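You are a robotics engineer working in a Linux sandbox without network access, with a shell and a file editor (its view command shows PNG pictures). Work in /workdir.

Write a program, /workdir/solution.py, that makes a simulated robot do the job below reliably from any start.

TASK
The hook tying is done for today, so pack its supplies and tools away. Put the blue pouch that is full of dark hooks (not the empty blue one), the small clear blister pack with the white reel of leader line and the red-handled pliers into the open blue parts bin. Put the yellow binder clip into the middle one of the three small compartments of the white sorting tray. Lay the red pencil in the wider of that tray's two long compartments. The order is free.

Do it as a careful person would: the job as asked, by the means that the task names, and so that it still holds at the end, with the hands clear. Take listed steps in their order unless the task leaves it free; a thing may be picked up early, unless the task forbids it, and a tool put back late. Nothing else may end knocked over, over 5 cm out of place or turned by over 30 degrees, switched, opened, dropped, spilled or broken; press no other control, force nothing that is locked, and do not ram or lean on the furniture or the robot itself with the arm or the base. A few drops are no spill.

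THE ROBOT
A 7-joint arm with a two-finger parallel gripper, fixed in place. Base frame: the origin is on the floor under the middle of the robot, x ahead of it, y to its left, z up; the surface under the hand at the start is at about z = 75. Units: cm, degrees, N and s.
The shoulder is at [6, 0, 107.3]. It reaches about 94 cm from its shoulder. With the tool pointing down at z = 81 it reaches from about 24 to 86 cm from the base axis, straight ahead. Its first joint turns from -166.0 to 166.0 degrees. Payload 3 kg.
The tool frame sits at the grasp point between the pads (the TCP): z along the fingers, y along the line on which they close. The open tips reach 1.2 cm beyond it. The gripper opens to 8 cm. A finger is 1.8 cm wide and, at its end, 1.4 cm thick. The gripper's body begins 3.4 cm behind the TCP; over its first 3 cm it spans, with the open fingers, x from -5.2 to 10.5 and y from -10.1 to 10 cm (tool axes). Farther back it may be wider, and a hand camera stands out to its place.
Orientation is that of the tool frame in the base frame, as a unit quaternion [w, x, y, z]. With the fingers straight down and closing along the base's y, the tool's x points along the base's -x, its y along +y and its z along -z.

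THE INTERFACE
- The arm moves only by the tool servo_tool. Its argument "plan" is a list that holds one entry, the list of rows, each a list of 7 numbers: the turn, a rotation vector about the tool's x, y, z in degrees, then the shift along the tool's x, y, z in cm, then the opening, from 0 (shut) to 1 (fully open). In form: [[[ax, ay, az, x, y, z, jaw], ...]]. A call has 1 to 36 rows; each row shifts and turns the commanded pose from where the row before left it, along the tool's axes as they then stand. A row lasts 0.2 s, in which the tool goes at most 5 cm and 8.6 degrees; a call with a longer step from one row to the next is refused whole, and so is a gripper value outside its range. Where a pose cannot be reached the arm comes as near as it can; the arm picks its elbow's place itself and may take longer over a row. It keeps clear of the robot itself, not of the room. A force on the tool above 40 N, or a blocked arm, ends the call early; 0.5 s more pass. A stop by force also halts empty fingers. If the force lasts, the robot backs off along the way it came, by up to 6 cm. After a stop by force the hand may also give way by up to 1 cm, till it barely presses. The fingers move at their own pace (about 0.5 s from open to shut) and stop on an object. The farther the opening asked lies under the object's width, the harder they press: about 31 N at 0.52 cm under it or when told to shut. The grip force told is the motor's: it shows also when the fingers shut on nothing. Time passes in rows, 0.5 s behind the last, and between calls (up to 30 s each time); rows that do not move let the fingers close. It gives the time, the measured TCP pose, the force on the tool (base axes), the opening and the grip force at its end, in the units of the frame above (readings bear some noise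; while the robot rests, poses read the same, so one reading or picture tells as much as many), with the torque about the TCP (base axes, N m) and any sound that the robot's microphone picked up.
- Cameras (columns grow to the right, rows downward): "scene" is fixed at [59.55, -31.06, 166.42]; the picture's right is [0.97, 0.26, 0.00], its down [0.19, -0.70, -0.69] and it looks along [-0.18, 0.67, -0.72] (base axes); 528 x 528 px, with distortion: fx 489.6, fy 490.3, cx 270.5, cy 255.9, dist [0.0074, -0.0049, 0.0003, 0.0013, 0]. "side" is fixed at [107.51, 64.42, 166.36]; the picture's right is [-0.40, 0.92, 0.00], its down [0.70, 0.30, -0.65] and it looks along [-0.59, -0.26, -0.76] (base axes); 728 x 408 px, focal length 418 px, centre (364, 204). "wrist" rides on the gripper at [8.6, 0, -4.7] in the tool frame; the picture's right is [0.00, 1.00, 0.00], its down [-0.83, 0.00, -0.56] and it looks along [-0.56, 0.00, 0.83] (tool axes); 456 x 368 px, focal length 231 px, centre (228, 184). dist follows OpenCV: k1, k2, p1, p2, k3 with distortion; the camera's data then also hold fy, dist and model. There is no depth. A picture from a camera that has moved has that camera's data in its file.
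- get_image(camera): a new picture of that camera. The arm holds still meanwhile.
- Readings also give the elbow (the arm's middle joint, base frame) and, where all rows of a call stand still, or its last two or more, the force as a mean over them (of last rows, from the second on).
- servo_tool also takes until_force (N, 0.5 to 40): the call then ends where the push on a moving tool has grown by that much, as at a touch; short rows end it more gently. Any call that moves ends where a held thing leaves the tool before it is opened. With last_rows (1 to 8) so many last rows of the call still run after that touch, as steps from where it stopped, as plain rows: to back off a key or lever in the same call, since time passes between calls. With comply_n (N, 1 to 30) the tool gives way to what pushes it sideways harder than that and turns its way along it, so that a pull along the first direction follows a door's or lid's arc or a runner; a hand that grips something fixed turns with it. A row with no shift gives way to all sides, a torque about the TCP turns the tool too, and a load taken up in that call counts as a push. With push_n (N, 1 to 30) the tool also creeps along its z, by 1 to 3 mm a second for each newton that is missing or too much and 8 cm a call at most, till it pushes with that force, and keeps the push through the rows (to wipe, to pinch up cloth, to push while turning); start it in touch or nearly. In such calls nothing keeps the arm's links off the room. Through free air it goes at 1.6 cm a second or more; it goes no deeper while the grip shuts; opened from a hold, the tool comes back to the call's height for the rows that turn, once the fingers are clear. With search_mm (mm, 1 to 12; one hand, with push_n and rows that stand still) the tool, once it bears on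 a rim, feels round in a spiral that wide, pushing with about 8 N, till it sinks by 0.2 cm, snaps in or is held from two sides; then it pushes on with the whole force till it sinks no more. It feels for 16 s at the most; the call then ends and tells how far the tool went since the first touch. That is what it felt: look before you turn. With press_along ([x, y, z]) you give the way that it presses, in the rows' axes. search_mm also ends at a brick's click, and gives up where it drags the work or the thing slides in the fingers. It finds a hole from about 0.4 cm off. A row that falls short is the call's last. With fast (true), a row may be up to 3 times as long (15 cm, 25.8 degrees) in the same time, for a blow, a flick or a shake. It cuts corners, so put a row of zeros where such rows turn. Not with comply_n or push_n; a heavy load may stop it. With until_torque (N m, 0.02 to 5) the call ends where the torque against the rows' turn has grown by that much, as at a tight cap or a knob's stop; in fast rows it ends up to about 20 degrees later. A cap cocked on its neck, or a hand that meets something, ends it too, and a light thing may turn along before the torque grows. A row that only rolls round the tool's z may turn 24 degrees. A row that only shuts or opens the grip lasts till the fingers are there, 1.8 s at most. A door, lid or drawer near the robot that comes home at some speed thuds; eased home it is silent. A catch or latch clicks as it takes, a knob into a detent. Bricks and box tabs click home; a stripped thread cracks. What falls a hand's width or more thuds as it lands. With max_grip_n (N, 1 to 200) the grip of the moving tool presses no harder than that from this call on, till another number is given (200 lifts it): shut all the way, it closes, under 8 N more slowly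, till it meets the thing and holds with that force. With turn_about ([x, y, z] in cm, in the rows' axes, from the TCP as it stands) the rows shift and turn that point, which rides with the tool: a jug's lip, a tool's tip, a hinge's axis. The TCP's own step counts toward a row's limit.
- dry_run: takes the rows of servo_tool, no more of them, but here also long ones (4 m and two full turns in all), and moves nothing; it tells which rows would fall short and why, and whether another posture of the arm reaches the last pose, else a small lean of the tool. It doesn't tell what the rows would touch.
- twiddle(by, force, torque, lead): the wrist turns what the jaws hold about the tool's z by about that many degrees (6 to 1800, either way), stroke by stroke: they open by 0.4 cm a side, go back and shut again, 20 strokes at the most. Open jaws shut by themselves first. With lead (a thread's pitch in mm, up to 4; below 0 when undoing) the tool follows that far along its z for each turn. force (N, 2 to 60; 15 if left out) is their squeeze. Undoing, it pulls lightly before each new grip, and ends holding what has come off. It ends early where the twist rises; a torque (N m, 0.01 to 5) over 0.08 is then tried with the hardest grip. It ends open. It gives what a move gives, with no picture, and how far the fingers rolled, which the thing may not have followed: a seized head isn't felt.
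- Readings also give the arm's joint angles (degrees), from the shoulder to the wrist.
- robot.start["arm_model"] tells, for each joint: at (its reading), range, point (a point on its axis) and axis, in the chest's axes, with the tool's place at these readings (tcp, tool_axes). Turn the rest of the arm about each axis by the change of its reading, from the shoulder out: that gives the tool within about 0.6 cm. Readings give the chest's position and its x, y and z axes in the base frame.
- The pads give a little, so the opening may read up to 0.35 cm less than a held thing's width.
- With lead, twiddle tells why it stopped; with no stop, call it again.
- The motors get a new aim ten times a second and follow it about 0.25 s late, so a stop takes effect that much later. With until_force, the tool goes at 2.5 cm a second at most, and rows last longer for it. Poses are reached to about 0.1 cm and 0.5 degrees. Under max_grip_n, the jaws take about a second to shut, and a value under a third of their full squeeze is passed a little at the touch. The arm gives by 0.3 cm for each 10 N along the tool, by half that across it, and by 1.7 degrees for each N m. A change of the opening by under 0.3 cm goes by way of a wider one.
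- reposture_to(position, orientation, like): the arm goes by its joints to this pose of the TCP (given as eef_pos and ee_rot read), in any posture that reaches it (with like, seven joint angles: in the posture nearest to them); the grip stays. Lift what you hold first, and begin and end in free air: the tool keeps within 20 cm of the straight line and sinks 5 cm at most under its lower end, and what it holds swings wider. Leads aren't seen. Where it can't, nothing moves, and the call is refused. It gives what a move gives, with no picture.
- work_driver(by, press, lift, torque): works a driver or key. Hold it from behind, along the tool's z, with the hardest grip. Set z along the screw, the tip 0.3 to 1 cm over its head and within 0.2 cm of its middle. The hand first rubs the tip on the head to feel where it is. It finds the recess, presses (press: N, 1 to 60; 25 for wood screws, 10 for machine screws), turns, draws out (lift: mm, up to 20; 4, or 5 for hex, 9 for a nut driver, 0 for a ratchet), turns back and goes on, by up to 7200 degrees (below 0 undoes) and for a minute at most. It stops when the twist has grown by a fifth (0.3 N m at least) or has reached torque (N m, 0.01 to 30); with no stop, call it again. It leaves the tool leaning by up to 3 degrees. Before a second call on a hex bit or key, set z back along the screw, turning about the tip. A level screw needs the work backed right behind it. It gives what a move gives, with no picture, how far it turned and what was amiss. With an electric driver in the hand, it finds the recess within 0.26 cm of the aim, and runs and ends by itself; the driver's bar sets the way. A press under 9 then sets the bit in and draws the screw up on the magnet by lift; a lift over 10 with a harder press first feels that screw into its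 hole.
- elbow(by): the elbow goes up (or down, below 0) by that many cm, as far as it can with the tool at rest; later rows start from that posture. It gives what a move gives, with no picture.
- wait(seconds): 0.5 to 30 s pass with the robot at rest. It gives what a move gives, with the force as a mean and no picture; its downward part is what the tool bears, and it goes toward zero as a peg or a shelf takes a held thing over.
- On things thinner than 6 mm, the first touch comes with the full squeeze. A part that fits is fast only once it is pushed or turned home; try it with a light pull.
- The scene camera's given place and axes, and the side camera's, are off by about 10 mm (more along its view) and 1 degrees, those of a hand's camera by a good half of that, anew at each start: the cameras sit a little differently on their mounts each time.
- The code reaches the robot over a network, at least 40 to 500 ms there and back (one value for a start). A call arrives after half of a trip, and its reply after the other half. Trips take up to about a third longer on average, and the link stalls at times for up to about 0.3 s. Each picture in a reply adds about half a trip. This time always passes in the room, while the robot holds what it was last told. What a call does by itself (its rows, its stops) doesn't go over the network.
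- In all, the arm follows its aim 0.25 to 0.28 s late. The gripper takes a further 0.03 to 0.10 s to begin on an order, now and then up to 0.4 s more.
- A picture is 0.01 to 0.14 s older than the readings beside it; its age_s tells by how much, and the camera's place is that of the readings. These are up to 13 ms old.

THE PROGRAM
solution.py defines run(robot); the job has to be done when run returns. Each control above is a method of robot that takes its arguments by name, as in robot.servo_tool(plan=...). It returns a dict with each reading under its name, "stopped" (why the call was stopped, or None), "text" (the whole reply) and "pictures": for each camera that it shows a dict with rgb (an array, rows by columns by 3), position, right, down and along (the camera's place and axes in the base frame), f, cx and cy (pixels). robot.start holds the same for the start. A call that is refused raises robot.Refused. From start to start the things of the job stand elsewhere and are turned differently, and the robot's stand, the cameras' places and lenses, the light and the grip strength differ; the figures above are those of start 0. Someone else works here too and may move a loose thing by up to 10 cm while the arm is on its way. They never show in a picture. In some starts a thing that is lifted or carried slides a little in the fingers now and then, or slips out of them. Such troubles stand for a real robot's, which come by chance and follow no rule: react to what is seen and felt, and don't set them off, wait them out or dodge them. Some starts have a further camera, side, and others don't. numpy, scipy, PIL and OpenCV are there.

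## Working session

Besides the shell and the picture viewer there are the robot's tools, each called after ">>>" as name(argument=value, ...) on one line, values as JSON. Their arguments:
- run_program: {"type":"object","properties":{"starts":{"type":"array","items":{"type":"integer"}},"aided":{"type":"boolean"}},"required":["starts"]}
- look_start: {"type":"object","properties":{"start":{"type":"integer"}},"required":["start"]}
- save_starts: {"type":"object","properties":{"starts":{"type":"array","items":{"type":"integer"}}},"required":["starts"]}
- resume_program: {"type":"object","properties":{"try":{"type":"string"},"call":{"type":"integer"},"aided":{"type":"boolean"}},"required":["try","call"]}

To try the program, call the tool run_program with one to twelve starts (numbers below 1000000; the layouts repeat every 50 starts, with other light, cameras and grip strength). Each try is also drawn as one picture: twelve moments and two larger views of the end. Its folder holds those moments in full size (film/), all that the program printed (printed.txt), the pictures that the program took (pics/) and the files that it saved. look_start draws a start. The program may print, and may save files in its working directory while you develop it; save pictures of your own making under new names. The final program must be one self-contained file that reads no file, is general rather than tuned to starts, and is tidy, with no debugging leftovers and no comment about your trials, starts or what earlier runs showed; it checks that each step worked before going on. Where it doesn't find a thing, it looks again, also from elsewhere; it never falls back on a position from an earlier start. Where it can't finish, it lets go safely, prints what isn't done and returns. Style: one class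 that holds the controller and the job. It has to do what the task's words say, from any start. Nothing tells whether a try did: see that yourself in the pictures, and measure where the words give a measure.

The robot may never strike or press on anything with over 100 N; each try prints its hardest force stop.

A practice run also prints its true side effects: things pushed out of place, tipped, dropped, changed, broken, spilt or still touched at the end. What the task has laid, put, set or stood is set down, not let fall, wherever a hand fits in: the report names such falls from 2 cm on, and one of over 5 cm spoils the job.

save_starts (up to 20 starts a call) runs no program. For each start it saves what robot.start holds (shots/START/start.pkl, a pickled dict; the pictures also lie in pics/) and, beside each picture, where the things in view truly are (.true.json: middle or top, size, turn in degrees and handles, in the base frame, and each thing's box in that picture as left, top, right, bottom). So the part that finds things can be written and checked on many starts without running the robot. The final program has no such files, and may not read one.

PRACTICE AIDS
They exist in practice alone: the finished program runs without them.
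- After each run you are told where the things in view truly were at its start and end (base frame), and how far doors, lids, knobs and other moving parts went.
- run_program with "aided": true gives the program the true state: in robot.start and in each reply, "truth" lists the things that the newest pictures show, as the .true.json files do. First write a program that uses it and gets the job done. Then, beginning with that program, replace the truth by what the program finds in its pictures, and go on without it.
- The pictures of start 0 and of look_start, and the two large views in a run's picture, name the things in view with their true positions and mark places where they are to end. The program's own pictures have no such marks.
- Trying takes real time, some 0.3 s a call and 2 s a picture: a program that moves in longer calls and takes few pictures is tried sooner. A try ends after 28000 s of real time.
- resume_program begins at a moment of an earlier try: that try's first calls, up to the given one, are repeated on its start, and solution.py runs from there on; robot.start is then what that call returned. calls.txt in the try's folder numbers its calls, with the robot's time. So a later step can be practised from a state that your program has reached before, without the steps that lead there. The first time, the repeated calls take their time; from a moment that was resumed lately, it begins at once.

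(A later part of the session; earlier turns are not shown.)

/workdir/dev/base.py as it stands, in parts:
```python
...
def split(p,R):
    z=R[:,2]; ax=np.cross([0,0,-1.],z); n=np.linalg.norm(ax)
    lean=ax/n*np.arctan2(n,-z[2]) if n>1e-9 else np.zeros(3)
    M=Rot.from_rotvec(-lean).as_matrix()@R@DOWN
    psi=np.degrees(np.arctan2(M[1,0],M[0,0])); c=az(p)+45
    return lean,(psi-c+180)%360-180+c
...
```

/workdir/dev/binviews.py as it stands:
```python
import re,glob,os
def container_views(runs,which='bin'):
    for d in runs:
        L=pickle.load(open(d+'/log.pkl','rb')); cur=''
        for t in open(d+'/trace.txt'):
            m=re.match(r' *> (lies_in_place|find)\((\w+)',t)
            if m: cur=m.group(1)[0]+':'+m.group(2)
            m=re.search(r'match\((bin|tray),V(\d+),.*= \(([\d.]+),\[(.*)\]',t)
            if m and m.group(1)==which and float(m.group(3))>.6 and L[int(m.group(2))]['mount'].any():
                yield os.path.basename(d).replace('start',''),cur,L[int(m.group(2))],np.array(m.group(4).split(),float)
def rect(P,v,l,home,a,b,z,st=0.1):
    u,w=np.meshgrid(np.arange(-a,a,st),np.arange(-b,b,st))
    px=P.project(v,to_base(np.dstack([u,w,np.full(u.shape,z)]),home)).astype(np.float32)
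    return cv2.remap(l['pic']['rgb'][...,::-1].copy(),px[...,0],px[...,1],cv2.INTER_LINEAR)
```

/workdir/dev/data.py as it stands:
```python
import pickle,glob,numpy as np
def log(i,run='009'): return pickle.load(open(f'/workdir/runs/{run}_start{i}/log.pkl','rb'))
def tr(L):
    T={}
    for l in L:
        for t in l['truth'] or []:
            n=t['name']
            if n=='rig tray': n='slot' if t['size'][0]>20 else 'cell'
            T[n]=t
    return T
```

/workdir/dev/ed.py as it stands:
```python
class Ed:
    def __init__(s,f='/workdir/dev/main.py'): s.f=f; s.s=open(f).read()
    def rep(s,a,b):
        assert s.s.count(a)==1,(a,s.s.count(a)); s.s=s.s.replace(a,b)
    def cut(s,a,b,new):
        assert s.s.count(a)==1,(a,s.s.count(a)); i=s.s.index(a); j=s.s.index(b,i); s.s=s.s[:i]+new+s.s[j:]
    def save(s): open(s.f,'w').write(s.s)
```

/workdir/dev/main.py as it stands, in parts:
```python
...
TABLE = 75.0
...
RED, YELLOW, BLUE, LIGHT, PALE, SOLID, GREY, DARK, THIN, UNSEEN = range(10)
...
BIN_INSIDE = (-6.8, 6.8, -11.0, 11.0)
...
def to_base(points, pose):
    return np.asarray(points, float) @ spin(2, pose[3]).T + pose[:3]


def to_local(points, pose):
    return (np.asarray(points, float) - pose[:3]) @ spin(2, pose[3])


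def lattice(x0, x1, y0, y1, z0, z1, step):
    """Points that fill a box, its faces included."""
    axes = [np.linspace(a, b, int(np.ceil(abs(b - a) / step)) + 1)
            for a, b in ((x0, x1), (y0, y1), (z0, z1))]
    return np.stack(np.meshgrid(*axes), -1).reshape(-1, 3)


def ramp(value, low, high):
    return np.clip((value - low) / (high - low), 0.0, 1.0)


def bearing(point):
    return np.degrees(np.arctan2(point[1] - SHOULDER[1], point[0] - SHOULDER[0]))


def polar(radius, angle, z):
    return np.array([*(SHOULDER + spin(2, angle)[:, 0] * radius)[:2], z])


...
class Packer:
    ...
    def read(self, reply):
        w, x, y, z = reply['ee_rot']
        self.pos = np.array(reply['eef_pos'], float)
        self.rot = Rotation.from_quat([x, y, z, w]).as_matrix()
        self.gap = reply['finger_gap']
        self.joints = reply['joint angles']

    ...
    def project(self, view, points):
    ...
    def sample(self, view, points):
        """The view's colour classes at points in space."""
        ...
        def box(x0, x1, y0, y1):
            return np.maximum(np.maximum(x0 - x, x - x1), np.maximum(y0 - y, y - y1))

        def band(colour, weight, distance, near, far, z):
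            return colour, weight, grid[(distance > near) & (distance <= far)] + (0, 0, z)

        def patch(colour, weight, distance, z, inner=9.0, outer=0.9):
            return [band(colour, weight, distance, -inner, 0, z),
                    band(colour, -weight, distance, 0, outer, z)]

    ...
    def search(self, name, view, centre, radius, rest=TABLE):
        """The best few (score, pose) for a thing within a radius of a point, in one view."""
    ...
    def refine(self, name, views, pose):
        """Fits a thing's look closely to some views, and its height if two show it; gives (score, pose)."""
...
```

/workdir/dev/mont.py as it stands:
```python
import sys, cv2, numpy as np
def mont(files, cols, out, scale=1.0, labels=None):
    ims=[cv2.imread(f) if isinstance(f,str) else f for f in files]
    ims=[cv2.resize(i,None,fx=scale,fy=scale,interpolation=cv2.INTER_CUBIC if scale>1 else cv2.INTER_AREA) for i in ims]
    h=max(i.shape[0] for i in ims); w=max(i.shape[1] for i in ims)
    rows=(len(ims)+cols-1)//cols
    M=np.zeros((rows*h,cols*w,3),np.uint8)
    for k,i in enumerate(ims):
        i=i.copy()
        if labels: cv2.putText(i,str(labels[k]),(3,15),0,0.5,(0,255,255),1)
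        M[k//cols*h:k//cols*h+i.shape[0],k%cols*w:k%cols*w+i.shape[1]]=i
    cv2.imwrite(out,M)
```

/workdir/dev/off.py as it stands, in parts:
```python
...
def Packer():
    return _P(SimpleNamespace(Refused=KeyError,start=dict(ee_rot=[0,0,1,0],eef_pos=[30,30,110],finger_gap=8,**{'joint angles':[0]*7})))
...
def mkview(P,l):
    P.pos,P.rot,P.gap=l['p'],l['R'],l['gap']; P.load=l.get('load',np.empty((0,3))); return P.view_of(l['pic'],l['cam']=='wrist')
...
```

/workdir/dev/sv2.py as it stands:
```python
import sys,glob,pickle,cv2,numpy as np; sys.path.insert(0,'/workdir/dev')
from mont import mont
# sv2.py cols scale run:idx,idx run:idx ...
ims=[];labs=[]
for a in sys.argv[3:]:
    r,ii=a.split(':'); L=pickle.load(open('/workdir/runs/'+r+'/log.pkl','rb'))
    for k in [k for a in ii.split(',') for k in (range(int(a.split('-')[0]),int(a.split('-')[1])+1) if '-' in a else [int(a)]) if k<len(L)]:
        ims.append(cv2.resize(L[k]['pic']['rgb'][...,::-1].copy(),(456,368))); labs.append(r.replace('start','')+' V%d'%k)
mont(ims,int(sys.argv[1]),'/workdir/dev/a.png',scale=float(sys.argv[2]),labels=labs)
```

>>> run_program(starts=[1,2,5,7,9,12], aided=true)

```text
start 1: the program ran to its end; ended at 201 s after 104 calls; force stops 0; side effects: yellow clip was dropped, not set down; binder clip was let fall 10 cm into its place; picture: runs/014_start1/film.png
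truly, at the start (base frame, cm): hook pouch middle [61.1, 56.7, 76.0]; blue bin top [80.1, 11.7, 75.4], turned 2.0 degrees; leader line pack middle [40.2, 29.1, 76.0], turned -142.0 degrees; binder clip middle [15.9, 49.8, 75.4], turned -85.0 degrees; rig tray top [21.8, 57.7, 75.4], turned -40.0 degrees; pliers middle [56.9, 19.9, 75.8], turned -102.0 degrees; pencil middle [66.5, 32.7, 75.4], turned 135.0 degrees; rig tray top [25.6, 62.2, 75.4], turned -40.0 degrees; clip jaw middle [15.9, 50.8, 75.9], turned to -0.0 degrees (shut 0.0, open 24.0); sorting tray middle [24.3, 60.6, 76.7], turned -40.0 degrees
truly, at the end (base frame, cm): hook pouch middle [40.2, 45.8, 76.7]; blue bin top [80.1, 11.7, 75.4], turned 2.0 degrees; leader line pack middle [40.9, 28.8, 76.0], turned -142.0 degrees; binder clip middle [19.5, 47.9, 75.4], turned -117.0 degrees; rig tray top [21.8, 57.7, 75.4], turned -40.0 degrees; pliers middle [56.9, 19.9, 75.8], turned -102.0 degrees; pencil middle [66.5, 32.7, 75.4], turned 135.0 degrees; rig tray top [25.6, 62.2, 75.4], turned -40.0 degrees; clip jaw middle [20.0, 48.8, 75.9], turned to -0.0 degrees (shut 0.0, open 24.0); foam board middle [58.2, 57.8, 75.3], turned -54.0 degrees; sorting tray middle [24.3, 60.6, 76.7], turned -40.0 degrees; parts bin middle [80.1, 11.7, 81.2], turned 2.0 degrees
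truly, parts that move: clip jaw turns from 0 (shut) to 24 (open) degrees: -0 at the start, -0 to -0 on the way, -0 at the end
{'pouch': 15.0}

start 2: the program ran to its end; ended at 212 s after 106 calls; force stops 0; side effects: yellow clip was dropped, not set down; binder clip was let fall 9 cm into its place; picture: runs/014_start2/film.png
truly, at the start (base frame, cm): hook pouch middle [54.0, 56.7, 76.0]; blue bin top [59.0, 5.4, 75.4], turned 40.0 degrees; leader line pack middle [19.5, 39.0, 76.0], turned 7.0 degrees; binder clip middle [34.8, 29.7, 75.4], turned 23.0 degrees; rig tray top [9.9, 56.4, 75.4], turned 7.0 degrees; pliers middle [47.4, 36.2, 75.8], turned 173.0 degrees; pencil middle [73.2, 20.0, 75.4], turned -110.0 degrees; rig tray top [9.1, 62.3, 75.4], turned 7.0 degrees; parts bin middle [59.0, 5.4, 81.2], turned 40.0 degrees; clip jaw middle [33.9, 29.3, 75.9], turned to -0.0 degrees (shut 0.0, open 24.0)
truly, at the end (base frame, cm): hook pouch middle [32.9, 48.1, 75.9]; leader line pack middle [19.8, 39.0, 76.0], turned 7.0 degrees; binder clip middle [34.4, 30.0, 75.4], turned 12.0 degrees; rig tray top [9.9, 56.4, 75.4], turned 7.0 degrees; pliers middle [47.4, 36.2, 75.8], turned 173.0 degrees; pencil middle [73.2, 20.0, 75.4], turned -110.0 degrees; rig tray top [9.1, 62.3, 75.4], turned 7.0 degrees; clip jaw middle [33.4, 29.8, 75.9], turned to -0.0 degrees (shut 0.0, open 24.0); sorting tray middle [9.4, 60.2, 76.7], turned 7.0 degrees; foam board middle [51.1, 57.8, 75.3], turned -54.0 degrees
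truly, parts that move: clip jaw turns from 0 (shut) to 24 (open) degrees: -0 at the start, -0 to -0 on the way, -0 at the end
{'pouch': 15.0}

start 5: the program ran to its end; ended at 231 s after 104 calls; force stops 0; side effects: yellow clip was dropped, not set down; binder clip was let fall 9 cm into its place; picture: runs/014_start5/film.png
truly, at the start (base frame, cm): hook pouch middle [54.0, 56.7, 76.0]; blue bin top [77.5, 11.2, 75.4], turned 97.0 degrees; leader line pack middle [31.5, 52.6, 76.0], turned -120.0 degrees; binder clip middle [24.3, 47.0, 75.4], turned 3.0 degrees; rig tray top [2.4, 55.9, 75.4], turned -51.0 degrees; pliers middle [35.1, 32.8, 75.8], turned -164.0 degrees; pencil middle [69.7, 49.9, 75.4], turned -146.0 degrees; rig tray top [7.0, 59.7, 75.4], turned -51.0 degrees; clip jaw middle [23.3, 47.0, 75.9], turned to -0.0 degrees (shut 0.0, open 24.0); sorting tray middle [5.3, 58.3, 76.7], turned -51.0 degrees
truly, at the end (base frame, cm): hook pouch middle [50.0, 18.9, 76.1]; blue bin top [77.5, 11.2, 75.4], turned 97.0 degrees; leader line pack middle [31.7, 52.0, 76.0], turned -119.0 degrees; binder clip middle [24.7, 46.7, 75.4], turned 14.0 degrees; rig tray top [2.4, 55.9, 75.4], turned -51.0 degrees; pliers middle [35.1, 32.8, 75.8], turned -164.0 degrees; pencil middle [69.7, 49.9, 75.4], turned -146.0 degrees; rig tray top [7.0, 59.7, 75.4], turned -51.0 degrees; clip jaw middle [23.7, 46.5, 75.9], turned to -0.0 degrees (shut 0.0, open 24.0); foam board middle [51.1, 57.8, 75.3], turned -54.0 degrees; magnifying glass middle [33.2, 75.7, 75.9], turned 35.0 degrees; milk carton middle [58.9, 67.5, 81.2], turned 40.0 degrees; sorting tray middle [5.3, 58.3, 76.7], turned -51.0 degrees; spool of braid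 middle [23.3, 87.0, 76.1], turned -53.0 degrees; empty pouch middle [68.8, 66.2, 75.2]
truly, parts that move: clip jaw turns from 0 (shut) to 24 (open) degrees: -0 at the start, -0 to -0 on the way, -0 at the end
{'pouch': 6.0}

start 7: the program ran to its end; ended at 187 s after 96 calls; force stops 0; side effects: yellow clip was dropped, not set down; binder clip was let fall 8 cm into its place; picture: runs/014_start7/film.png
truly, at the start (base frame, cm): hook pouch middle [54.0, 56.8, 76.0]; blue bin top [57.6, 9.9, 75.4], turned -80.0 degrees; leader line pack middle [33.7, 52.0, 76.0], turned -129.0 degrees; binder clip middle [23.3, 34.3, 75.4], turned 71.0 degrees; rig tray top [12.9, 62.9, 75.4], turned 95.0 degrees; pliers middle [33.4, 32.6, 75.8], turned -114.0 degrees; pencil middle [77.3, 33.3, 75.4], turned -47.0 degrees; rig tray top [7.0, 62.4, 75.4], turned 95.0 degrees; clip jaw middle [23.0, 33.3, 75.9], turned to -0.0 degrees (shut 0.0, open 24.0)
truly, at the end (base frame, cm): hook pouch middle [55.6, 34.6, 76.0]; blue bin top [57.6, 9.9, 75.4], turned -80.0 degrees; leader line pack middle [33.4, 52.4, 76.0], turned -126.0 degrees; binder clip middle [23.5, 33.9, 75.4], turned 73.0 degrees; rig tray top [12.9, 62.9, 75.4], turned 95.0 degrees; pliers middle [33.4, 32.6, 75.8], turned -114.0 degrees; pencil middle [77.3, 33.3, 75.4], turned -47.0 degrees; rig tray top [7.0, 62.4, 75.4], turned 95.0 degrees; foam board middle [51.1, 57.8, 75.3], turned -54.0 degrees; clip jaw middle [23.2, 33.0, 75.9], turned to -0.0 degrees (shut 0.0, open 24.0); magnifying glass middle [33.2, 75.7, 75.9], turned 35.0 degrees; sorting tray middle [9.1, 62.6, 76.7], turned 95.0 degrees; milk carton middle [58.9, 67.5, 81.2], turned 40.0 degrees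; spool of braid middle [23.3, 87.0, 76.1], turned -53.0 degrees; empty pouch middle [68.8, 66.2, 75.2]
truly, parts that move: clip jaw turns from 0 (shut) to 24 (open) degrees: -0 at the start, -0 to -0 on the way, -0 at the end
{'pouch': 15.0}
stopped in row 7: the held thing left the tool; the commanded pose is now the measured one

start 9: the program ran to its end; ended at 222 s after 114 calls; force stops 0; side effects: yellow clip was dropped, not set down; binder clip was let fall 9 cm into its place; picture: runs/014_start9/film.png
truly, at the start (base frame, cm): hook pouch middle [61.1, 56.7, 76.0]; blue bin top [61.8, 11.9, 75.4], turned 33.0 degrees; leader line pack middle [25.5, 45.1, 76.0], turned 155.0 degrees; binder clip middle [50.2, 43.1, 75.4], turned -140.0 degrees; rig tray top [7.7, 57.2, 75.4], turned -47.0 degrees; pliers middle [41.9, 29.0, 75.8], turned 69.0 degrees; pencil middle [65.9, 39.3, 75.4], turned -136.0 degrees; rig tray top [12.0, 61.3, 75.4], turned -47.0 degrees; parts bin middle [61.8, 11.9, 81.2], turned 33.0 degrees
truly, at the end (base frame, cm): hook pouch middle [34.5, 52.3, 76.0]; blue bin top [61.8, 11.9, 75.4], turned 33.0 degrees; leader line pack middle [25.6, 44.9, 76.0], turned 155.0 degrees; rig tray top [7.7, 57.2, 75.4], turned -47.0 degrees; pliers middle [41.9, 29.0, 75.8], turned 69.0 degrees; pencil middle [65.9, 39.3, 75.4], turned -136.0 degrees; rig tray top [12.0, 61.3, 75.4], turned -47.0 degrees; sorting tray middle [10.5, 59.8, 76.7], turned -47.0 degrees; clip jaw middle [50.8, 42.5, 75.9], turned to -0.0 degrees (shut 0.0, open 24.0); foam board middle [58.2, 57.8, 75.3], turned -54.0 degrees; magnifying glass middle [40.3, 75.7, 75.9], turned 35.0 degrees
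truly, parts that move: clip jaw turns from 0 (shut) to 24 (open) degrees: -0 at the start, -0 to -0 on the way, -0 at the end
{'pouch': 10.0}

start 12: the program ran to its end; ended at 241 s after 109 calls; force stops 0; side effects: full pouch on the floor; yellow clip was dropped, not set down; binder clip was let fall 9 cm into its place; picture: runs/014_start12/film.png
truly, at the start (base frame, cm): hook pouch middle [56.8, -54.0, 76.0]; leader line pack middle [47.5, -34.6, 76.0], turned -42.0 degrees; binder clip middle [43.4, -26.1, 75.4], turned -11.0 degrees; rig tray top [64.5, -10.0, 75.4], turned 51.0 degrees; pliers middle [28.5, -45.2, 75.8], turned -49.0 degrees; pencil middle [54.8, -70.6, 75.4], turned 132.0 degrees; rig tray top [59.9, -6.3, 75.4], turned 51.0 degrees; clip jaw middle [42.4, -25.9, 75.9], turned to -0.0 degrees (shut 0.0, open 24.0)
truly, at the end (base frame, cm): hook pouch middle [29.4, 52.5, 1.7]; leader line pack middle [47.6, -34.7, 76.0], turned -42.0 degrees; binder clip middle [43.6, -26.3, 75.4], turned -10.0 degrees; rig tray top [64.5, -10.0, 75.4], turned 51.0 degrees; pliers middle [28.5, -45.2, 75.8], turned -49.0 degrees; pencil middle [54.8, -70.6, 75.4], turned 132.0 degrees; rig tray top [59.9, -6.3, 75.4], turned 51.0 degrees; clip jaw middle [42.6, -26.1, 75.9], turned to -0.0 degrees (shut 0.0, open 24.0); foam board middle [57.8, -51.1, 75.3], turned -144.0 degrees; sorting tray middle [61.5, -7.6, 76.7], turned 51.0 degrees; milk carton middle [67.5, -58.9, 81.2], turned -50.0 degrees; magnifying glass middle [75.7, -33.2, 75.9], turned -55.0 degrees
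truly, parts that move: clip jaw turns from 0 (shut) to 24 (open) degrees: -0 at the start, -0 to -0 on the way, -0 at the end
{'pouch': 15.0}
```

```bash
cd /workdir && export OMP_NUM_THREADS=1 OPENBLAS_NUM_THREADS=1; for s in 1 2 5 7 9 12; do echo "== $s $(grep -h 'squeeze\|dropped\|board V' runs/014_start$s/trace.txt | cut -c1-20 | tr '\n' ';')"; grep -A12 "> pick(pouch" runs/014_start$s/trace.txt | grep "#" | sed 's/ T\[.*//; s/p\[[^,]*,[^,]*,/z/' | tail -6 | tr '\n' ' '; echo; done; args=""; for s in 1 2 5 7 9; do v=$(grep -h 'dropped pouch' runs/014_start$s/trace.txt | sed 's/.* V\([0-9]*\) .*/\1/'); args="$args 014_start$s:$((v-1))-$((v+2))"; done; python dev/sv2.py 4 0.85 $args
```

```text
== 1 squeeze {'pouch': 15;dropped pouch V18 [4;board V20;dropped clip V25 [19;dropped clip V31 [19;dropped pack V37 [40;
  #37 t94 z 77.28] g1.99 F[0.5, -0.8, 7.1]   #38 t95 z 78.79] g1.28 F[0.4, 0.1, -0.6] #39 t100 z 87.74] g1.08 F[0.6, -0.4, -0.4] #41 t101 z 87.85] g7.95 F[-0.8, 0.4, 0.4] #42 t102 z 92.91] g7.95 F[0.7, 0.4, 0.3] #43 t105 z 95.1] g7.95 F[0.4, 0.2, -0.3] 
== 2 squeeze {'pouch': 15;dropped pouch V18 [3;board V20;dropped clip V25 [34;dropped clip V31 [34;dropped pack V37 [19;
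  #39 t101 z 77.16] g1.56 F[-0.1, -0.4, 5.2]   #40 t103 z 78.96] g1.49 F[-0.9, -0.6, -0.4] #41 t107 z 87.98] g1.41 F[0.1, -0.6, 0.1] #43 t109 z 87.99] g8.01 F[-0.5, -0.9, -0.2] #44 t110 z 92.93] g8.01 F[-0.9, -0.3, -0.4] #45 t114 z 95.26] g8.01 F[-0.7, -0.1, 0.5] 
== 5 squeeze {'pouch': 6.;dropped pouch V18 [5;board V20;dropped clip V25 [24;dropped clip V31 [24;dropped pack V37 [31;
  #38 t111 z 77.12] g1.89 F[0.3, -0.2, 4.5]   #39 t113 z 78.91] g1.63 F[0.4, -0.4, -0.5] #40 t119 z 87.98] g1.61 F[-0.1, -0.1, -0.5] #42 t121 z 88.02] g8.01 F[-0.1, -0.5, 0.5] #43 t122 z 93.02] g8.01 F[-0.1, 0.0, -0.1] #44 t125 z 95.29] g8.01 F[-0.2, -0.4, -0.1] 
== 7 squeeze {'pouch': 15;dropped pouch V18 [5;board V20;dropped clip V25 [23;dropped clip V31 [23;
  #38 t99 z 77.17] g1.91 F[-1.0, 1.0, 5.2]   #39 t100 z 78.87] g1.71 F[1.0, 0.8, -1.1] #40 t104 z 87.97] g1.60 F[-0.4, 0.9, -0.5] #42 t106 z 87.93] g7.97 F[0.2, -0.6, -0.2] #43 t107 z 92.94] g7.97 F[0.2, -0.5, -0.4] #44 t111 z 95.18] g7.97 F[0.2, -0.5, 0.5] 
== 9 squeeze {'pouch': 10;dropped pouch V20 [3;board V22;dropped clip V27 [50;dropped clip V33 [50;dropped pack V39 [25;
  #42 t106 z 77.06] g2.01 F[0.1, -0.8, 4.2]   #43 t107 z 78.83] g1.45 F[-0.8, 0.2, -0.7] #44 t111 z 87.82] g1.40 F[0.4, 0.1, 0.2] #46 t113 z 87.82] g7.99 F[0.2, -0.7, 0.5] #47 t114 z 92.89] g7.99 F[-0.3, 0.6, 0.9] #48 t116 z 95.16] g7.99 F[-0.6, -0.1, 0.1] 
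== 12 squeeze {'pouch': 15;dropped pouch V18 [2;board V20;dropped clip V25 [ 4;dropped clip V31 [ 4;dropped pack V37 [ 4;
#40 t114 z 88.14] g1.09 F[1.0, 0.0, 0.0] #41 t120 z 88.17] g1.04 F[0.8, 0.4, -1.1] elbow #42 t121 z 88.12] g1.03 F[0.2, 0.0, 0.4] #44 t124 z 88.2] g7.98 F[0.0, -0.3, 0.3] #45 t125 z 93.13] g7.98 F[-0.4, -1.0, 0.4] #46 t128 z 95.49] g7.98 F[0.2, -0.5, 0.1] 
```

View /workdir/dev/a.png

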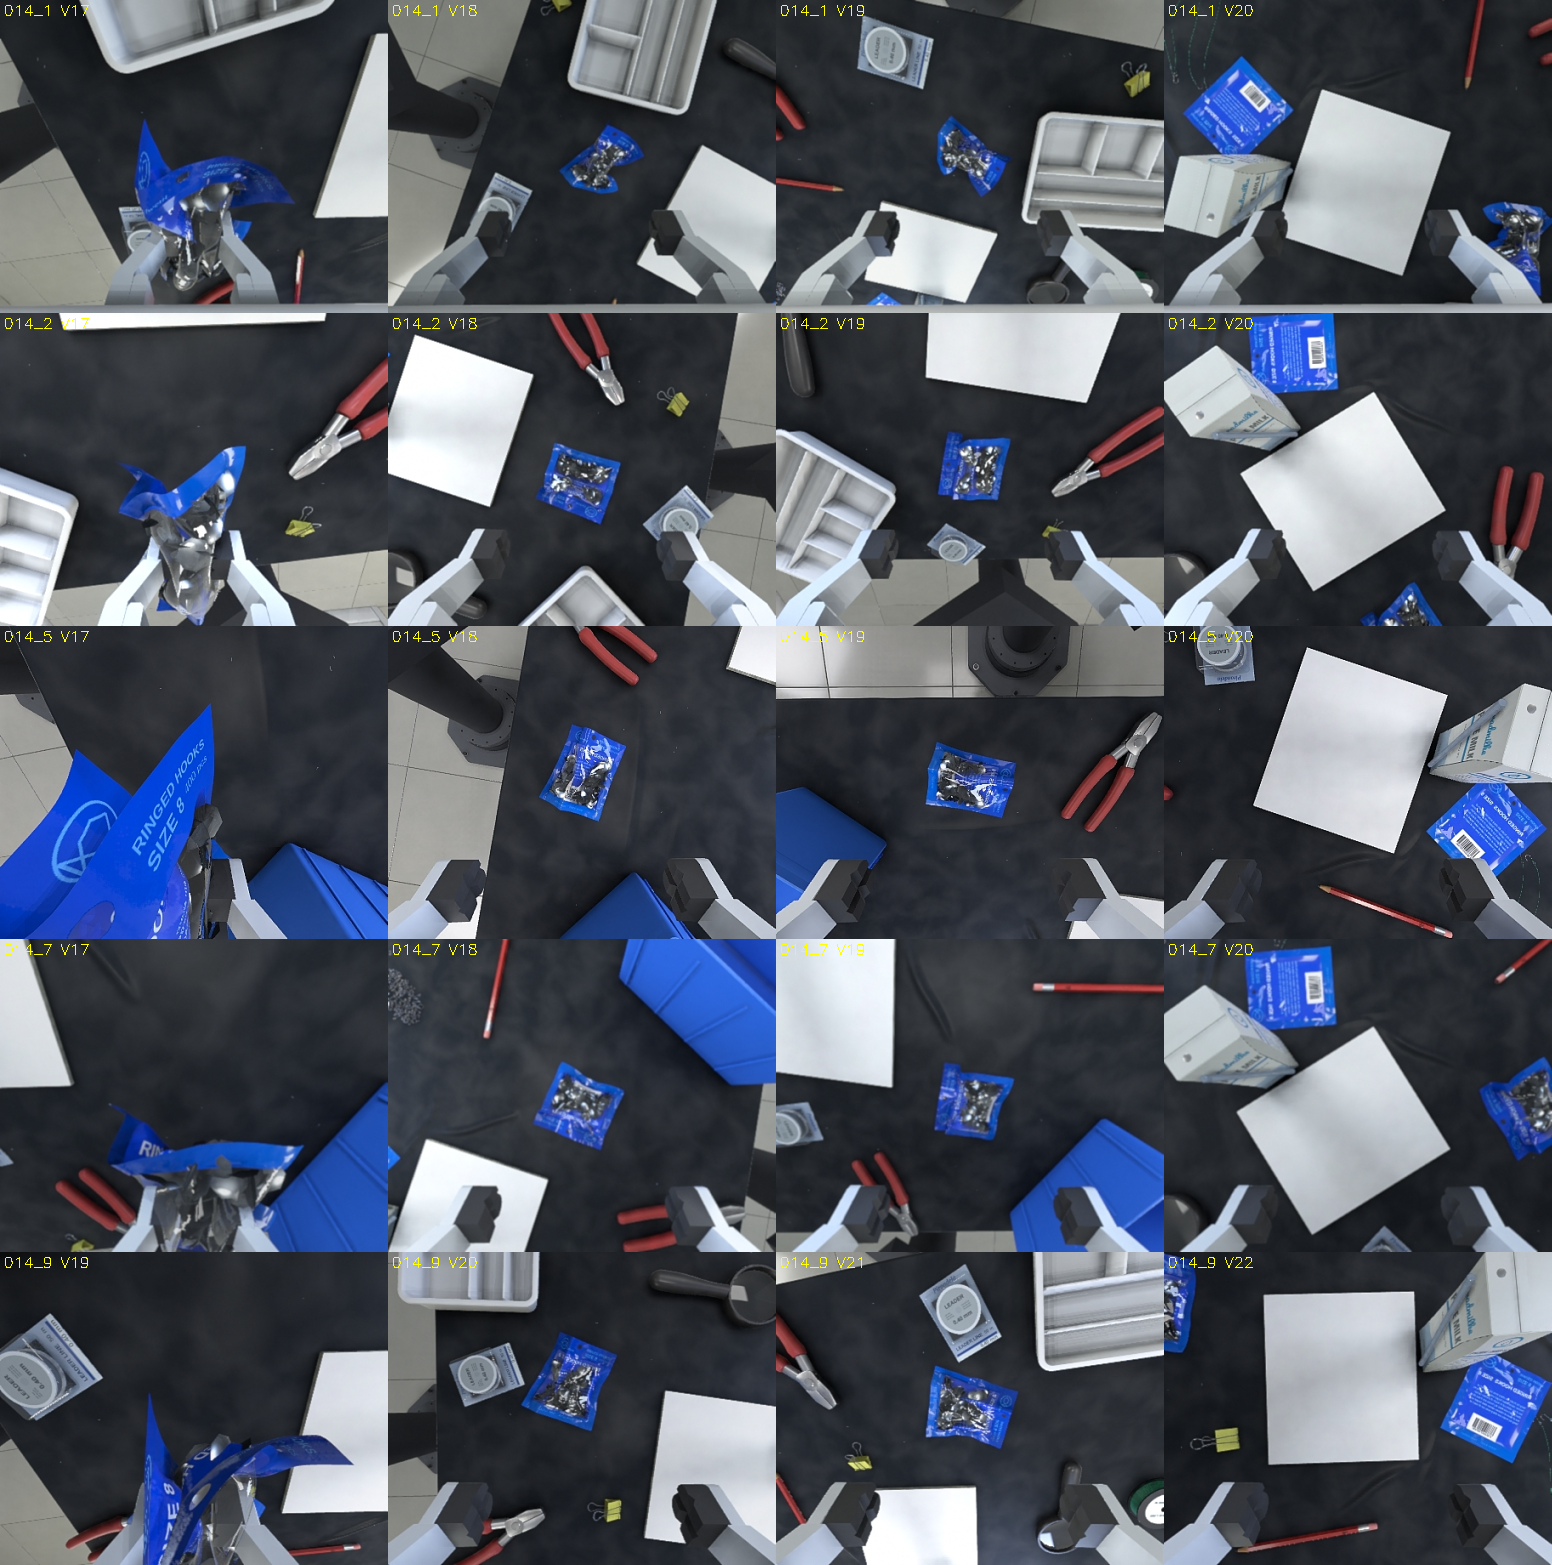

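```bash
cd /workdir && export OMP_NUM_THREADS=1 OPENBLAS_NUM_THREADS=1; cat > dev/e4.py <<'EOF'
import sys; sys.path.insert(0,'/workdir/dev')
from ed import Ed
e=Ed()
e.rep('''# The ways a thing can lie: for the pliers, how far each handle is swung out about the pivot.
POSTURES = {'pliers': (0, 4, 8, 12, 16)}
''','''# The ways a thing can lie; for the pliers, how far each handle is swung out about the pivot.
POSTURES = {'pliers': (0, 4, 8, 12, 16), 'pouch': ('flat', 'crumpled'), 'pencil': ('on dark', 'on white')}
''')
e.rep('''            film, lump = box(-5.2, 5.2, -6.8, 4.5), np.hypot(x, y)
''','''            film, lump = box(-5.2, 5.2, -6.8, 4.5), np.hypot(x, y)
            if posture == 'crumpled':
                return [band(BLUE, 0.9, lump, 2.8, 5.2, 1.0), band(BLUE, -1.0, lump, 8.0, 9.5, 1.0),
                        band(HOOKS, 0.9, lump, -1, 2.8, 1.6), band(BLUE, -0.6, lump, -1, 2.2, 1.6)]
''')
e.rep("SOLID, GREY, DARK, THIN, UNSEEN = range(10)","SOLID, GREY, DARK, THIN, HOOKS, UNSEEN = range(11)")
e.rep('''        blank = np.eye''','''        maps[..., HOOKS] = (ramp(cv2.blur(maps[..., THIN], (11, 11)), 0.15, 0.35)
                            * ramp(cv2.blur(maps[..., DARK], (11, 11)), 0.1, 0.35))
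        blank = np.eye''')
e.rep('''        return [*patch(RED, 0.55, box(-6.7, 6.7, -0.4, 0.4), 0.4),
''','''        if posture == 'on white':
            return patch(RED, 0.9, box(-6.7, 6.7, -0.35, 0.35), 0.9, outer=1.2)
        return [*patch(RED, 0.55, box(-6.7, 6.7, -0.4, 0.4), 0.4),
''')
e.save()
EOF
python dev/e4.py; cat > dev/t6.py <<'EOF'
exec(open('/workdir/dev/off.py').read())
import re
P=Packer()
def sc(n,v,c,po,rad=14):
    P.posed[n]=po; r=max((P.refine(n,[v],p) for s,p in P.search(n,v,c,rad)[:2]),key=lambda r:r[0]); return r
for s in (1,2,5,7,9):
    L=log(s,'014'); m=re.search(r'dropped pouch V(\d+) \[(.*)\]',open(f'runs/014_start{s}/trace.txt').read()); k=int(m.group(1)); t=np.array(m.group(2).split(),float)
    out=[]
    for j in (k,k+1):
        P.mount=L[j]['mount']; v=mkview(P,L[j])
        for po in ('flat','crumpled'):
            a,p=sc('pouch',v,t,po); out.append('%s %.2f d%.1f'%(po[0],a,np.hypot(*(p[:2]-t[:2]))))
    v=mkview(P,L[k+2]); e=np.array([t for t in L[k+2]['truth'] if t['name']=='empty pouch'][0]['centre'])
    out.append('| empty %.2f %.2f'%(sc('pouch',v,e,'flat',6)[0],sc('pouch',v,e,'crumpled',6)[0]))
    T=open(f'runs/014_start{s}/trace.txt').read()
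    for nm in ('bin','pouch'):
        m=re.search(r'match\(%s,V(\d+),\[(.*?)\]'%nm,T); v=mkview(P,L[int(m.group(1))]); c=np.array(m.group(2).split(),float)
        out.append('| %s %.2f %.2f'%(nm,sc('pouch',v,c,'flat',16)[0],sc('pouch',v,c,'crumpled',16)[0]))
    print(s,*out)
exec(open('/workdir/dev/binviews.py').read())
for r,cur,l,home in container_views(['runs/013_start%d'%s for s in (4,6,8,10,11)]+['runs/012_start0'],'tray'):
    if cur in('l:pencil','l:clip'):
        P.mount=l['mount']; v=mkview(P,l); a,p=sc('pencil',v,home,'on white'); c,q=sc('clip',v,home,0)
        print(r,cur,'%.2f'%a,to_local(p[:3],home).round(1),'clip %.2f'%c,to_local(q[:3],home).round(1))
for r,cur,l,home in container_views(['runs/013_start%d'%s for s in (4,6,8,10,11)]):
    if cur[0]=='l':
        P.mount=l['mount']; v=mkview(P,l); x0,x1,y0,y1=BIN_INSIDE; M=P.sample(v,to_base(lattice(x0,x1,y0,y1,2,2,.2),home)).mean(0)*13.6*22
        print(r,cur,M[[RED,PALE,DARK,HOOKS]].round(),'pencil? %.2f'%sc('pencil',v,home,'on white')[0],end='; ')
EOF
python dev/t6.py
```

```text
1 f 0.55 d5.7 c 1.01 d1.2 f 0.52 d6.1 c 1.03 d1.4 | empty 0.50 0.34 | bin 0.44 0.17 | pouch 0.83 1.29
2 f 0.60 d6.9 c 1.12 d0.9 f 0.59 d7.0 c 1.19 d0.8 | empty 0.42 0.34 | bin 0.45 0.20 | pouch 0.78 1.35
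5 f 0.57 d8.5 c 1.00 d1.3 f 0.56 d8.6 c 0.98 d1.4 | empty 0.44 0.45 | bin 0.50 0.24 | pouch 0.84 1.41
7 f 0.58 d7.7 c 1.21 d0.7 f 0.58 d7.8 c 1.18 d0.8 | empty 0.40 0.34 | bin 0.40 0.22 | pouch 0.73 1.21
9 f 0.61 d0.9 c 1.26 d1.3 f 0.59 d8.6 c 1.25 d1.1 | empty 0.40 0.34 | bin 0.40 0.17 | pouch 0.82 1.30
013_4 l:clip -0.00 [8.6 1.  0. ] clip 0.87 [-0.7 -3.8 -0. ]
013_4 l:pencil 0.46 [ 0.6  2.  -0. ] clip 0.89 [-0.7 -3.8 -0. ]
013_4 l:pencil 0.69 [0.4 2.1 0. ] clip 0.89 [-0.6 -3.8 -0. ]
013_6 l:clip -0.00 [-7.1  4.5  0. ] clip 0.88 [-1.3 -3.7  0. ]
013_6 l:pencil 0.69 [0.8 2.5 0. ] clip 0.86 [-1.4 -3.6  0. ]
013_8 l:clip -0.00 [ 7.6 -5.4  0. ] clip 0.82 [-0.1 -4.7  0. ]
013_8 l:pencil 0.63 [-0.2  2.1  0. ] clip 0.78 [-0.1 -4.7 -0. ]
013_10 l:clip -0.00 [-5.9  1.3  0. ] clip 0.83 [-1.  -3.6  0. ]
013_10 l:pencil 0.50 [ 0.6  2.1 -0. ] clip 0.83 [-1.  -3.7 -0. ]
013_10 l:pencil 0.43 [ 0.3  2.1 -0. ] clip 0.81 [-1.1 -3.6 -0. ]
013_10 l:pencil 0.49 [0.4 2.1 0. ] clip 0.83 [-1.  -3.6  0. ]
013_10 l:pencil 0.47 [-2.1  2.1  0. ] clip 0.83 [-1.1 -3.6 -0. ]
013_10 l:pencil 0.64 [0.4 2.1 0. ] clip 0.86 [-1.  -3.6  0. ]
013_11 l:clip -0.00 [-10.2  -8.5   0. ] clip 0.79 [-0.  -4.1  0. ]
013_11 l:pencil 0.58 [-0.5  2.2  0. ] clip 0.72 [-0. -4.  0.]
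012_0 l:clip -0.00 [  0.4 -13.9   0. ] clip 0.88 [-1.4 -4.  -0. ]
012_0 l:pencil 0.72 [0.4 2.4 0. ] clip 0.87 [-1.4 -4.  -0. ]
013_4 l:pliers [19. 16.  2.  1.] pencil? 0.59; 013_4 l:pack [ 6. 68.  6.  5.] pencil? 0.21; 013_4 l:pouch [ 4. 55. 10. 11.] pencil? 0.19; 013_6 l:pliers [16. 15.  3.  1.] pencil? 0.58; 013_6 l:pack [ 4. 49. 10.  9.] pencil? 0.18; 013_6 l:pouch [ 4. 47. 26. 30.] pencil? 0.18; 013_8 l:pliers [12. 18.  5.  1.] pencil? 0.51; 013_8 l:pack [ 7. 48. 13.  1.] pencil? 0.33; 013_8 l:pouch [ 8. 18. 31. 18.] pencil? 0.34; 013_10 l:pliers [15. 17.  4.  1.] pencil? 0.55; 013_10 l:pack [ 4. 54.  7.  4.] pencil? 0.18; 013_10 l:pouch [ 2. 21. 24. 17.] pencil? 0.16; 013_11 l:pliers [14. 20.  4.  3.] pencil? 0.56; 013_11 l:pack [ 5. 59.  2.  0.] pencil? 0.20; 013_11 l:pouch [ 4. 35. 23. 23.] pencil? 0.18; 
```

```bash
cd /workdir && export OMP_NUM_THREADS=1 OPENBLAS_NUM_THREADS=1; cat > dev/e5.py <<'EOF'
import sys; sys.path.insert(0,'/workdir/dev')
from ed import Ed
e=Ed()
e.rep("'pouch': ('flat', 'crumpled'), ","")
e.cut("            film, lump = box(-5.2","        if name == 'clip':\n            wires",'''            lump = np.hypot(x, y)
            return [band(BLUE, 0.65, lump, 2.8, 5.2, 1.0), band(BLUE, -0.7, lump, 8.0, 9.5, 1.0),
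                    band(HOOKS, 0.65, lump, -1, 2.8, 1.6), band(BLUE, -0.45, lump, -1, 2.2, 1.6)]
''')
e.rep("'pouch': [(-5.2, 5.2, -6.8, 4.5, 1.5)],","'pouch': [(-6.0, 6.0, -6.0, 6.0, 2.2)],")
e.rep("period = 360 if name in ('pliers', 'pouch', 'clip') else 180","period = {'pliers': 360, 'clip': 360, 'pouch': 1}.get(name, 180)")
e.rep("'pouch': 0.7, 'clip': 0.55","'pouch': 0.55, 'clip': 0.55")
e.rep("LOOKALIKES = {'pencil': ('pliers',), 'pouch': ('bin',)}","LOOKALIKES = {'pencil': ('pliers', 'bin')}")
e.rep("patch(RED, 0.9, box(-6.7, 6.7, -0.35, 0.35), 0.9, outer=1.2)","patch(RED, 1.0, box(-6.7, 6.7, -0.35, 0.35), 0.9, outer=1.2)")
e.rep("return stiffness * abs(trial[2] - pose[2]) - np.mean(scores)","return stiffness * abs(trial[2] - pose[2]) + 1e-4 * abs(trial[3] - pose[3]) - np.mean(scores)")
e.rep("spots = [((0, -0.5), heading, 3 * abs(np.cos(np.radians(heading)))) for heading in range(0, 360, 15)]","spots = [((0, 0), heading, 0) for heading in range(0, 360, 15)]")
e.rep("'clip': ((1.6, 2.9), 0.6)","'clip': ((1.0, 3.3), 0.6)")
e.rep("        maps[..., DARK] = 1 - np.max([ramp(level, 0.2, 0.45), maps[..., BLUE], reddish], 0)\n","        dark = 1 - np.max([ramp(level, 0.2, 0.45), maps[..., BLUE], reddish], 0)\n")
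e.rep("cv2.blur(maps[..., DARK], (11, 11))","cv2.blur(dark, (11, 11))")
e.rep("GREY, DARK, THIN, HOOKS, UNSEEN = range(11)","GREY, THIN, HOOKS, UNSEEN = range(10)")
e.cut("# The colour class, and its least","\n\ndef spin",'''# What shows a thing in the bin: a colour class, in a patch of at least this width and area.
SIGNS = {'pliers': (RED, 0.6, 6), 'pack': (PALE, 3.0, 7), 'pouch': (HOOKS, 1.8, 3)}
''')
e.save()
EOF
python dev/e5.py; cat > dev/t6.py <<'EOF'
exec(open('/workdir/dev/off.py').read()); exec(open('/workdir/dev/binviews.py').read())
P=Packer(); last=None
for r,cur,l,home in container_views(['runs/013_start%d'%s for s in (4,6,8,10,11)]+['runs/012_start0','runs/012_start4','runs/011_start3']):
    P.mount=l['mount']; v=mkview(P,l)
    u,w=np.meshgrid(np.arange(-7.4,7.4,.2),np.arange(-11,11,.2))
    M=P.sample(v,to_base(np.dstack([u,w,np.full(u.shape,2.)]),home))
    if r!=last: print('\n'+r,end=' '); last=r
    a=[cv2.morphologyEx(M[...,c].copy(),cv2.MORPH_OPEN,cv2.getStructuringElement(cv2.MORPH_ELLIPSE,(int(wd/.2+.5),)*2)).sum()*.04 for c,wd,_ in SIGNS.values()]
    if cur[0]=='l' or a[0]>1: print(cur[:5],*np.round(a).astype(int),end='; ')
print()
for r,s in [('013',s) for s in (1,2,4,5,6,7,8,9,10,11)]+[('014',12),('012',0),('011',3)]:
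    L=log(s,r); T=tr(L[:6]); P=Packer(); t=np.array(T['hook pouch']['centre']); vs=[]
    for l in L[:6]:
        v=mkview(P,l)
        if l['cam']=='wrist' and l['p'][2]>108: vs.append((v,polar(60,bearing(l['p']),TABLE),38))
        elif l['cam']!='wrist': vs.append((v,polar(58,bearing(t),TABLE),62))
    f=[(sc,np.hypot(*(p[:2]-t[:2])),v.on_wrist) for v,c,rad in vs for sc,p in P.search('pouch',v,c,rad)]
    print(r,s,'true',['%.2f%s'%(a,'w' if w else 'f') for a,d,w in f if d<5],'false %.2f'%max(a for a,d,w in f if d>=5))
EOF
python dev/t6.py
```

```text
013_4 l:pli 19 0 0; f:bin 19 0 0; l:pac 5 33 1; l:pou 4 31 3; 
013_6 l:pli 16 0 0; l:pac 3 28 2; l:pou 3 29 24; 
013_8 l:pli 12 0 0; f:bin 11 0 0; f:bin 12 0 0; l:pac 7 30 0; f:bin 6 27 0; l:pou 7 0 7; 
013_10 l:pli 15 0 0; f:bin 14 0 0; f:bin 14 0 0; l:pac 4 30 1; l:pou 2 0 12; 
013_11 l:pli 14 0 0; l:pac 5 44 0; l:pou 4 0 15; 
012_0 l:pli 11 0 2; l:pac 8 12 5; f:bin 7 13 8; l:pou 2 0 9; 
012_4 l:pac 0 28 0; l:pou 0 1 13; 
011_3 l:pli 16 0 0; f:bin 15 0 0; f:bin 14 0 0; l:pac 10 15 2; l:pou 9 0 32; 
013 1 true ['0.99w', '0.66w', '1.06f', '1.02f'] false 0.65
013 2 true ['0.77w', '0.91w', '0.98f', '1.01f'] false 0.65
013 4 true ['0.91w', '0.97w', '1.07f', '0.98f'] false 0.65
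013 5 true ['1.01w', '1.01w', '1.10f', '1.04f'] false 0.65
013 6 true ['0.86w', '0.87w', '0.75f', '1.09f'] false 0.66
013 7 true ['0.83w', '0.79w', '1.08f', '1.05f'] false 0.58
013 8 true ['0.11w', '0.74w', '0.57w', '1.09f', '1.02f'] false 0.64
013 9 true ['0.39w', '1.04w', '1.03f'] false 0.95
013 10 true ['0.83w', '0.91w', '1.03f', '0.82f'] false 0.65
013 11 true ['0.79w', '0.71w', '1.10f'] false 0.65
014 12 true ['0.98w', '0.84w', '0.92f', '1.06f'] false 0.65
012 0 true ['1.05w', '0.80w', '0.92f', '1.10f'] false 0.64
011 3 true ['0.80w', '0.97w', '1.03f', '0.83f'] false 0.65
```

```bash
cd /workdir && export OMP_NUM_THREADS=1 OPENBLAS_NUM_THREADS=1; cat > dev/e6.py <<'EOF'
import sys; sys.path.insert(0,'/workdir/dev')
from ed import Ed
e=Ed()
e.rep('''            return [band(BLUE, 0.65, lump, 2.8, 5.2, 1.0), band(BLUE, -0.7, lump, 8.0, 9.5, 1.0),
                    band(HOOKS, 0.65, lump, -1, 2.8, 1.6), band(BLUE, -0.45, lump, -1, 2.2, 1.6)]''','''            return [band(BLUE, 0.8, lump, 2.8, 5.2, 1.0), band(BLUE, -0.8, lump, 8.0, 9.5, 1.0),
                    band(HOOKS, 0.45, lump, -1, 2.8, 1.6), band(BLUE, -0.55, lump, -1, 2.2, 1.6)]''')
e.save()
EOF
python dev/e6.py; cat > dev/t6.py <<'EOF'
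exec(open('/workdir/dev/off.py').read())
from mont import mont
import re
worst=[]
for r,s in [('013',s) for s in (1,2,4,5,6,7,8,9,10,11)]+[('014',s) for s in (1,2,5,7,9,12)]+[('012',0),('011',3)]:
    L=log(s,r); P=Packer(); A=[];B=[];F=[]
    T=tr(L)
    for k,l in enumerate(L[:40]):
        now={t['name']:t for t in l['truth']}
        P.mount=l['mount']; v=None
        for nm,out in (('hook pouch',A),('empty pouch',B)):
            if nm in now and not len(l['load']):
                t=np.array(now[nm]['centre']); v=v or mkview(P,l); d=np.linalg.norm(v.eye-t)
                if P.sample(v,lattice(-5,5,-5,5,0,0,2)+t)[:,UNSEEN].mean()>0.2 or t[2]>77.5 or d<20: continue
                sc,p=P.search('pouch',v,t,3)[0]; out.append((sc,d,k))
                if nm=='empty pouch': worst.append((sc,r,s,k,d,P.project(v,t)))
    f=lambda X,fn,lo,hi: '%.2f'%fn([a for a,d,k in X if lo<=d<hi] or [np.nan])
    print(r,s,'true near/wide/fixed min',f(A,min,20,36),f(A,min,36,65),f(A,min,65,200),'| empty max',f(B,max,20,36),f(B,max,36,65),f(B,max,65,200))
worst.sort(key=lambda w:-w[0]); ims=[]
for sc,r,s,k,d,px in worst[:6]:
    im=log(s,r)[k]['pic']['rgb'][...,::-1].copy(); ims.append(cv2.resize(cv2.getRectSubPix(im,(90,90),tuple(map(float,px))),(270,270)))
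mont(ims,6,'dev/a.png',scale=1,labels=['%.2f %s_%d V%d d%d'%w[:5] for w in worst[:6]])
EOF
python dev/t6.py
```

```text
013 1 true near/wide/fixed min 0.76 0.89 0.90 | empty max 0.27 nan nan
013 2 true near/wide/fixed min 0.83 0.64 0.87 | empty max 0.27 0.05 nan
013 4 true near/wide/fixed min 0.68 0.71 0.88 | empty max 0.28 0.32 nan
013 5 true near/wide/fixed min 0.80 0.89 0.96 | empty max 0.33 nan nan
013 6 true near/wide/fixed min 0.83 0.75 0.68 | empty max 0.29 0.29 nan
013 7 true near/wide/fixed min nan 0.69 0.95 | empty max nan nan nan
013 8 true near/wide/fixed min 0.81 0.47 0.92 | empty max 0.20 0.29 nan
013 9 true near/wide/fixed min nan 0.95 0.12 | empty max nan nan nan
013 10 true near/wide/fixed min 0.87 0.38 0.71 | empty max 0.26 0.28 nan
013 11 true near/wide/fixed min 0.72 0.62 0.49 | empty max 0.31 0.29 nan
014 1 true near/wide/fixed min 0.34 0.85 0.91 | empty max 0.31 0.28 nan
014 2 true near/wide/fixed min 0.19 0.52 0.87 | empty max 0.27 0.26 nan
014 5 true near/wide/fixed min 0.61 0.88 0.97 | empty max 0.31 0.29 nan
014 7 true near/wide/fixed min 0.77 0.70 0.95 | empty max 0.30 0.27 nan
014 9 true near/wide/fixed min 0.65 0.91 0.13 | empty max 0.30 0.30 nan
014 12 true near/wide/fixed min 0.85 0.74 -0.81 | empty max 0.30 0.32 nan
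012 0 true near/wide/fixed min 0.87 0.69 0.77 | empty max 0.29 0.30 nan
011 3 true near/wide/fixed min 0.76 0.74 0.77 | empty max 0.28 0.28 nan
```

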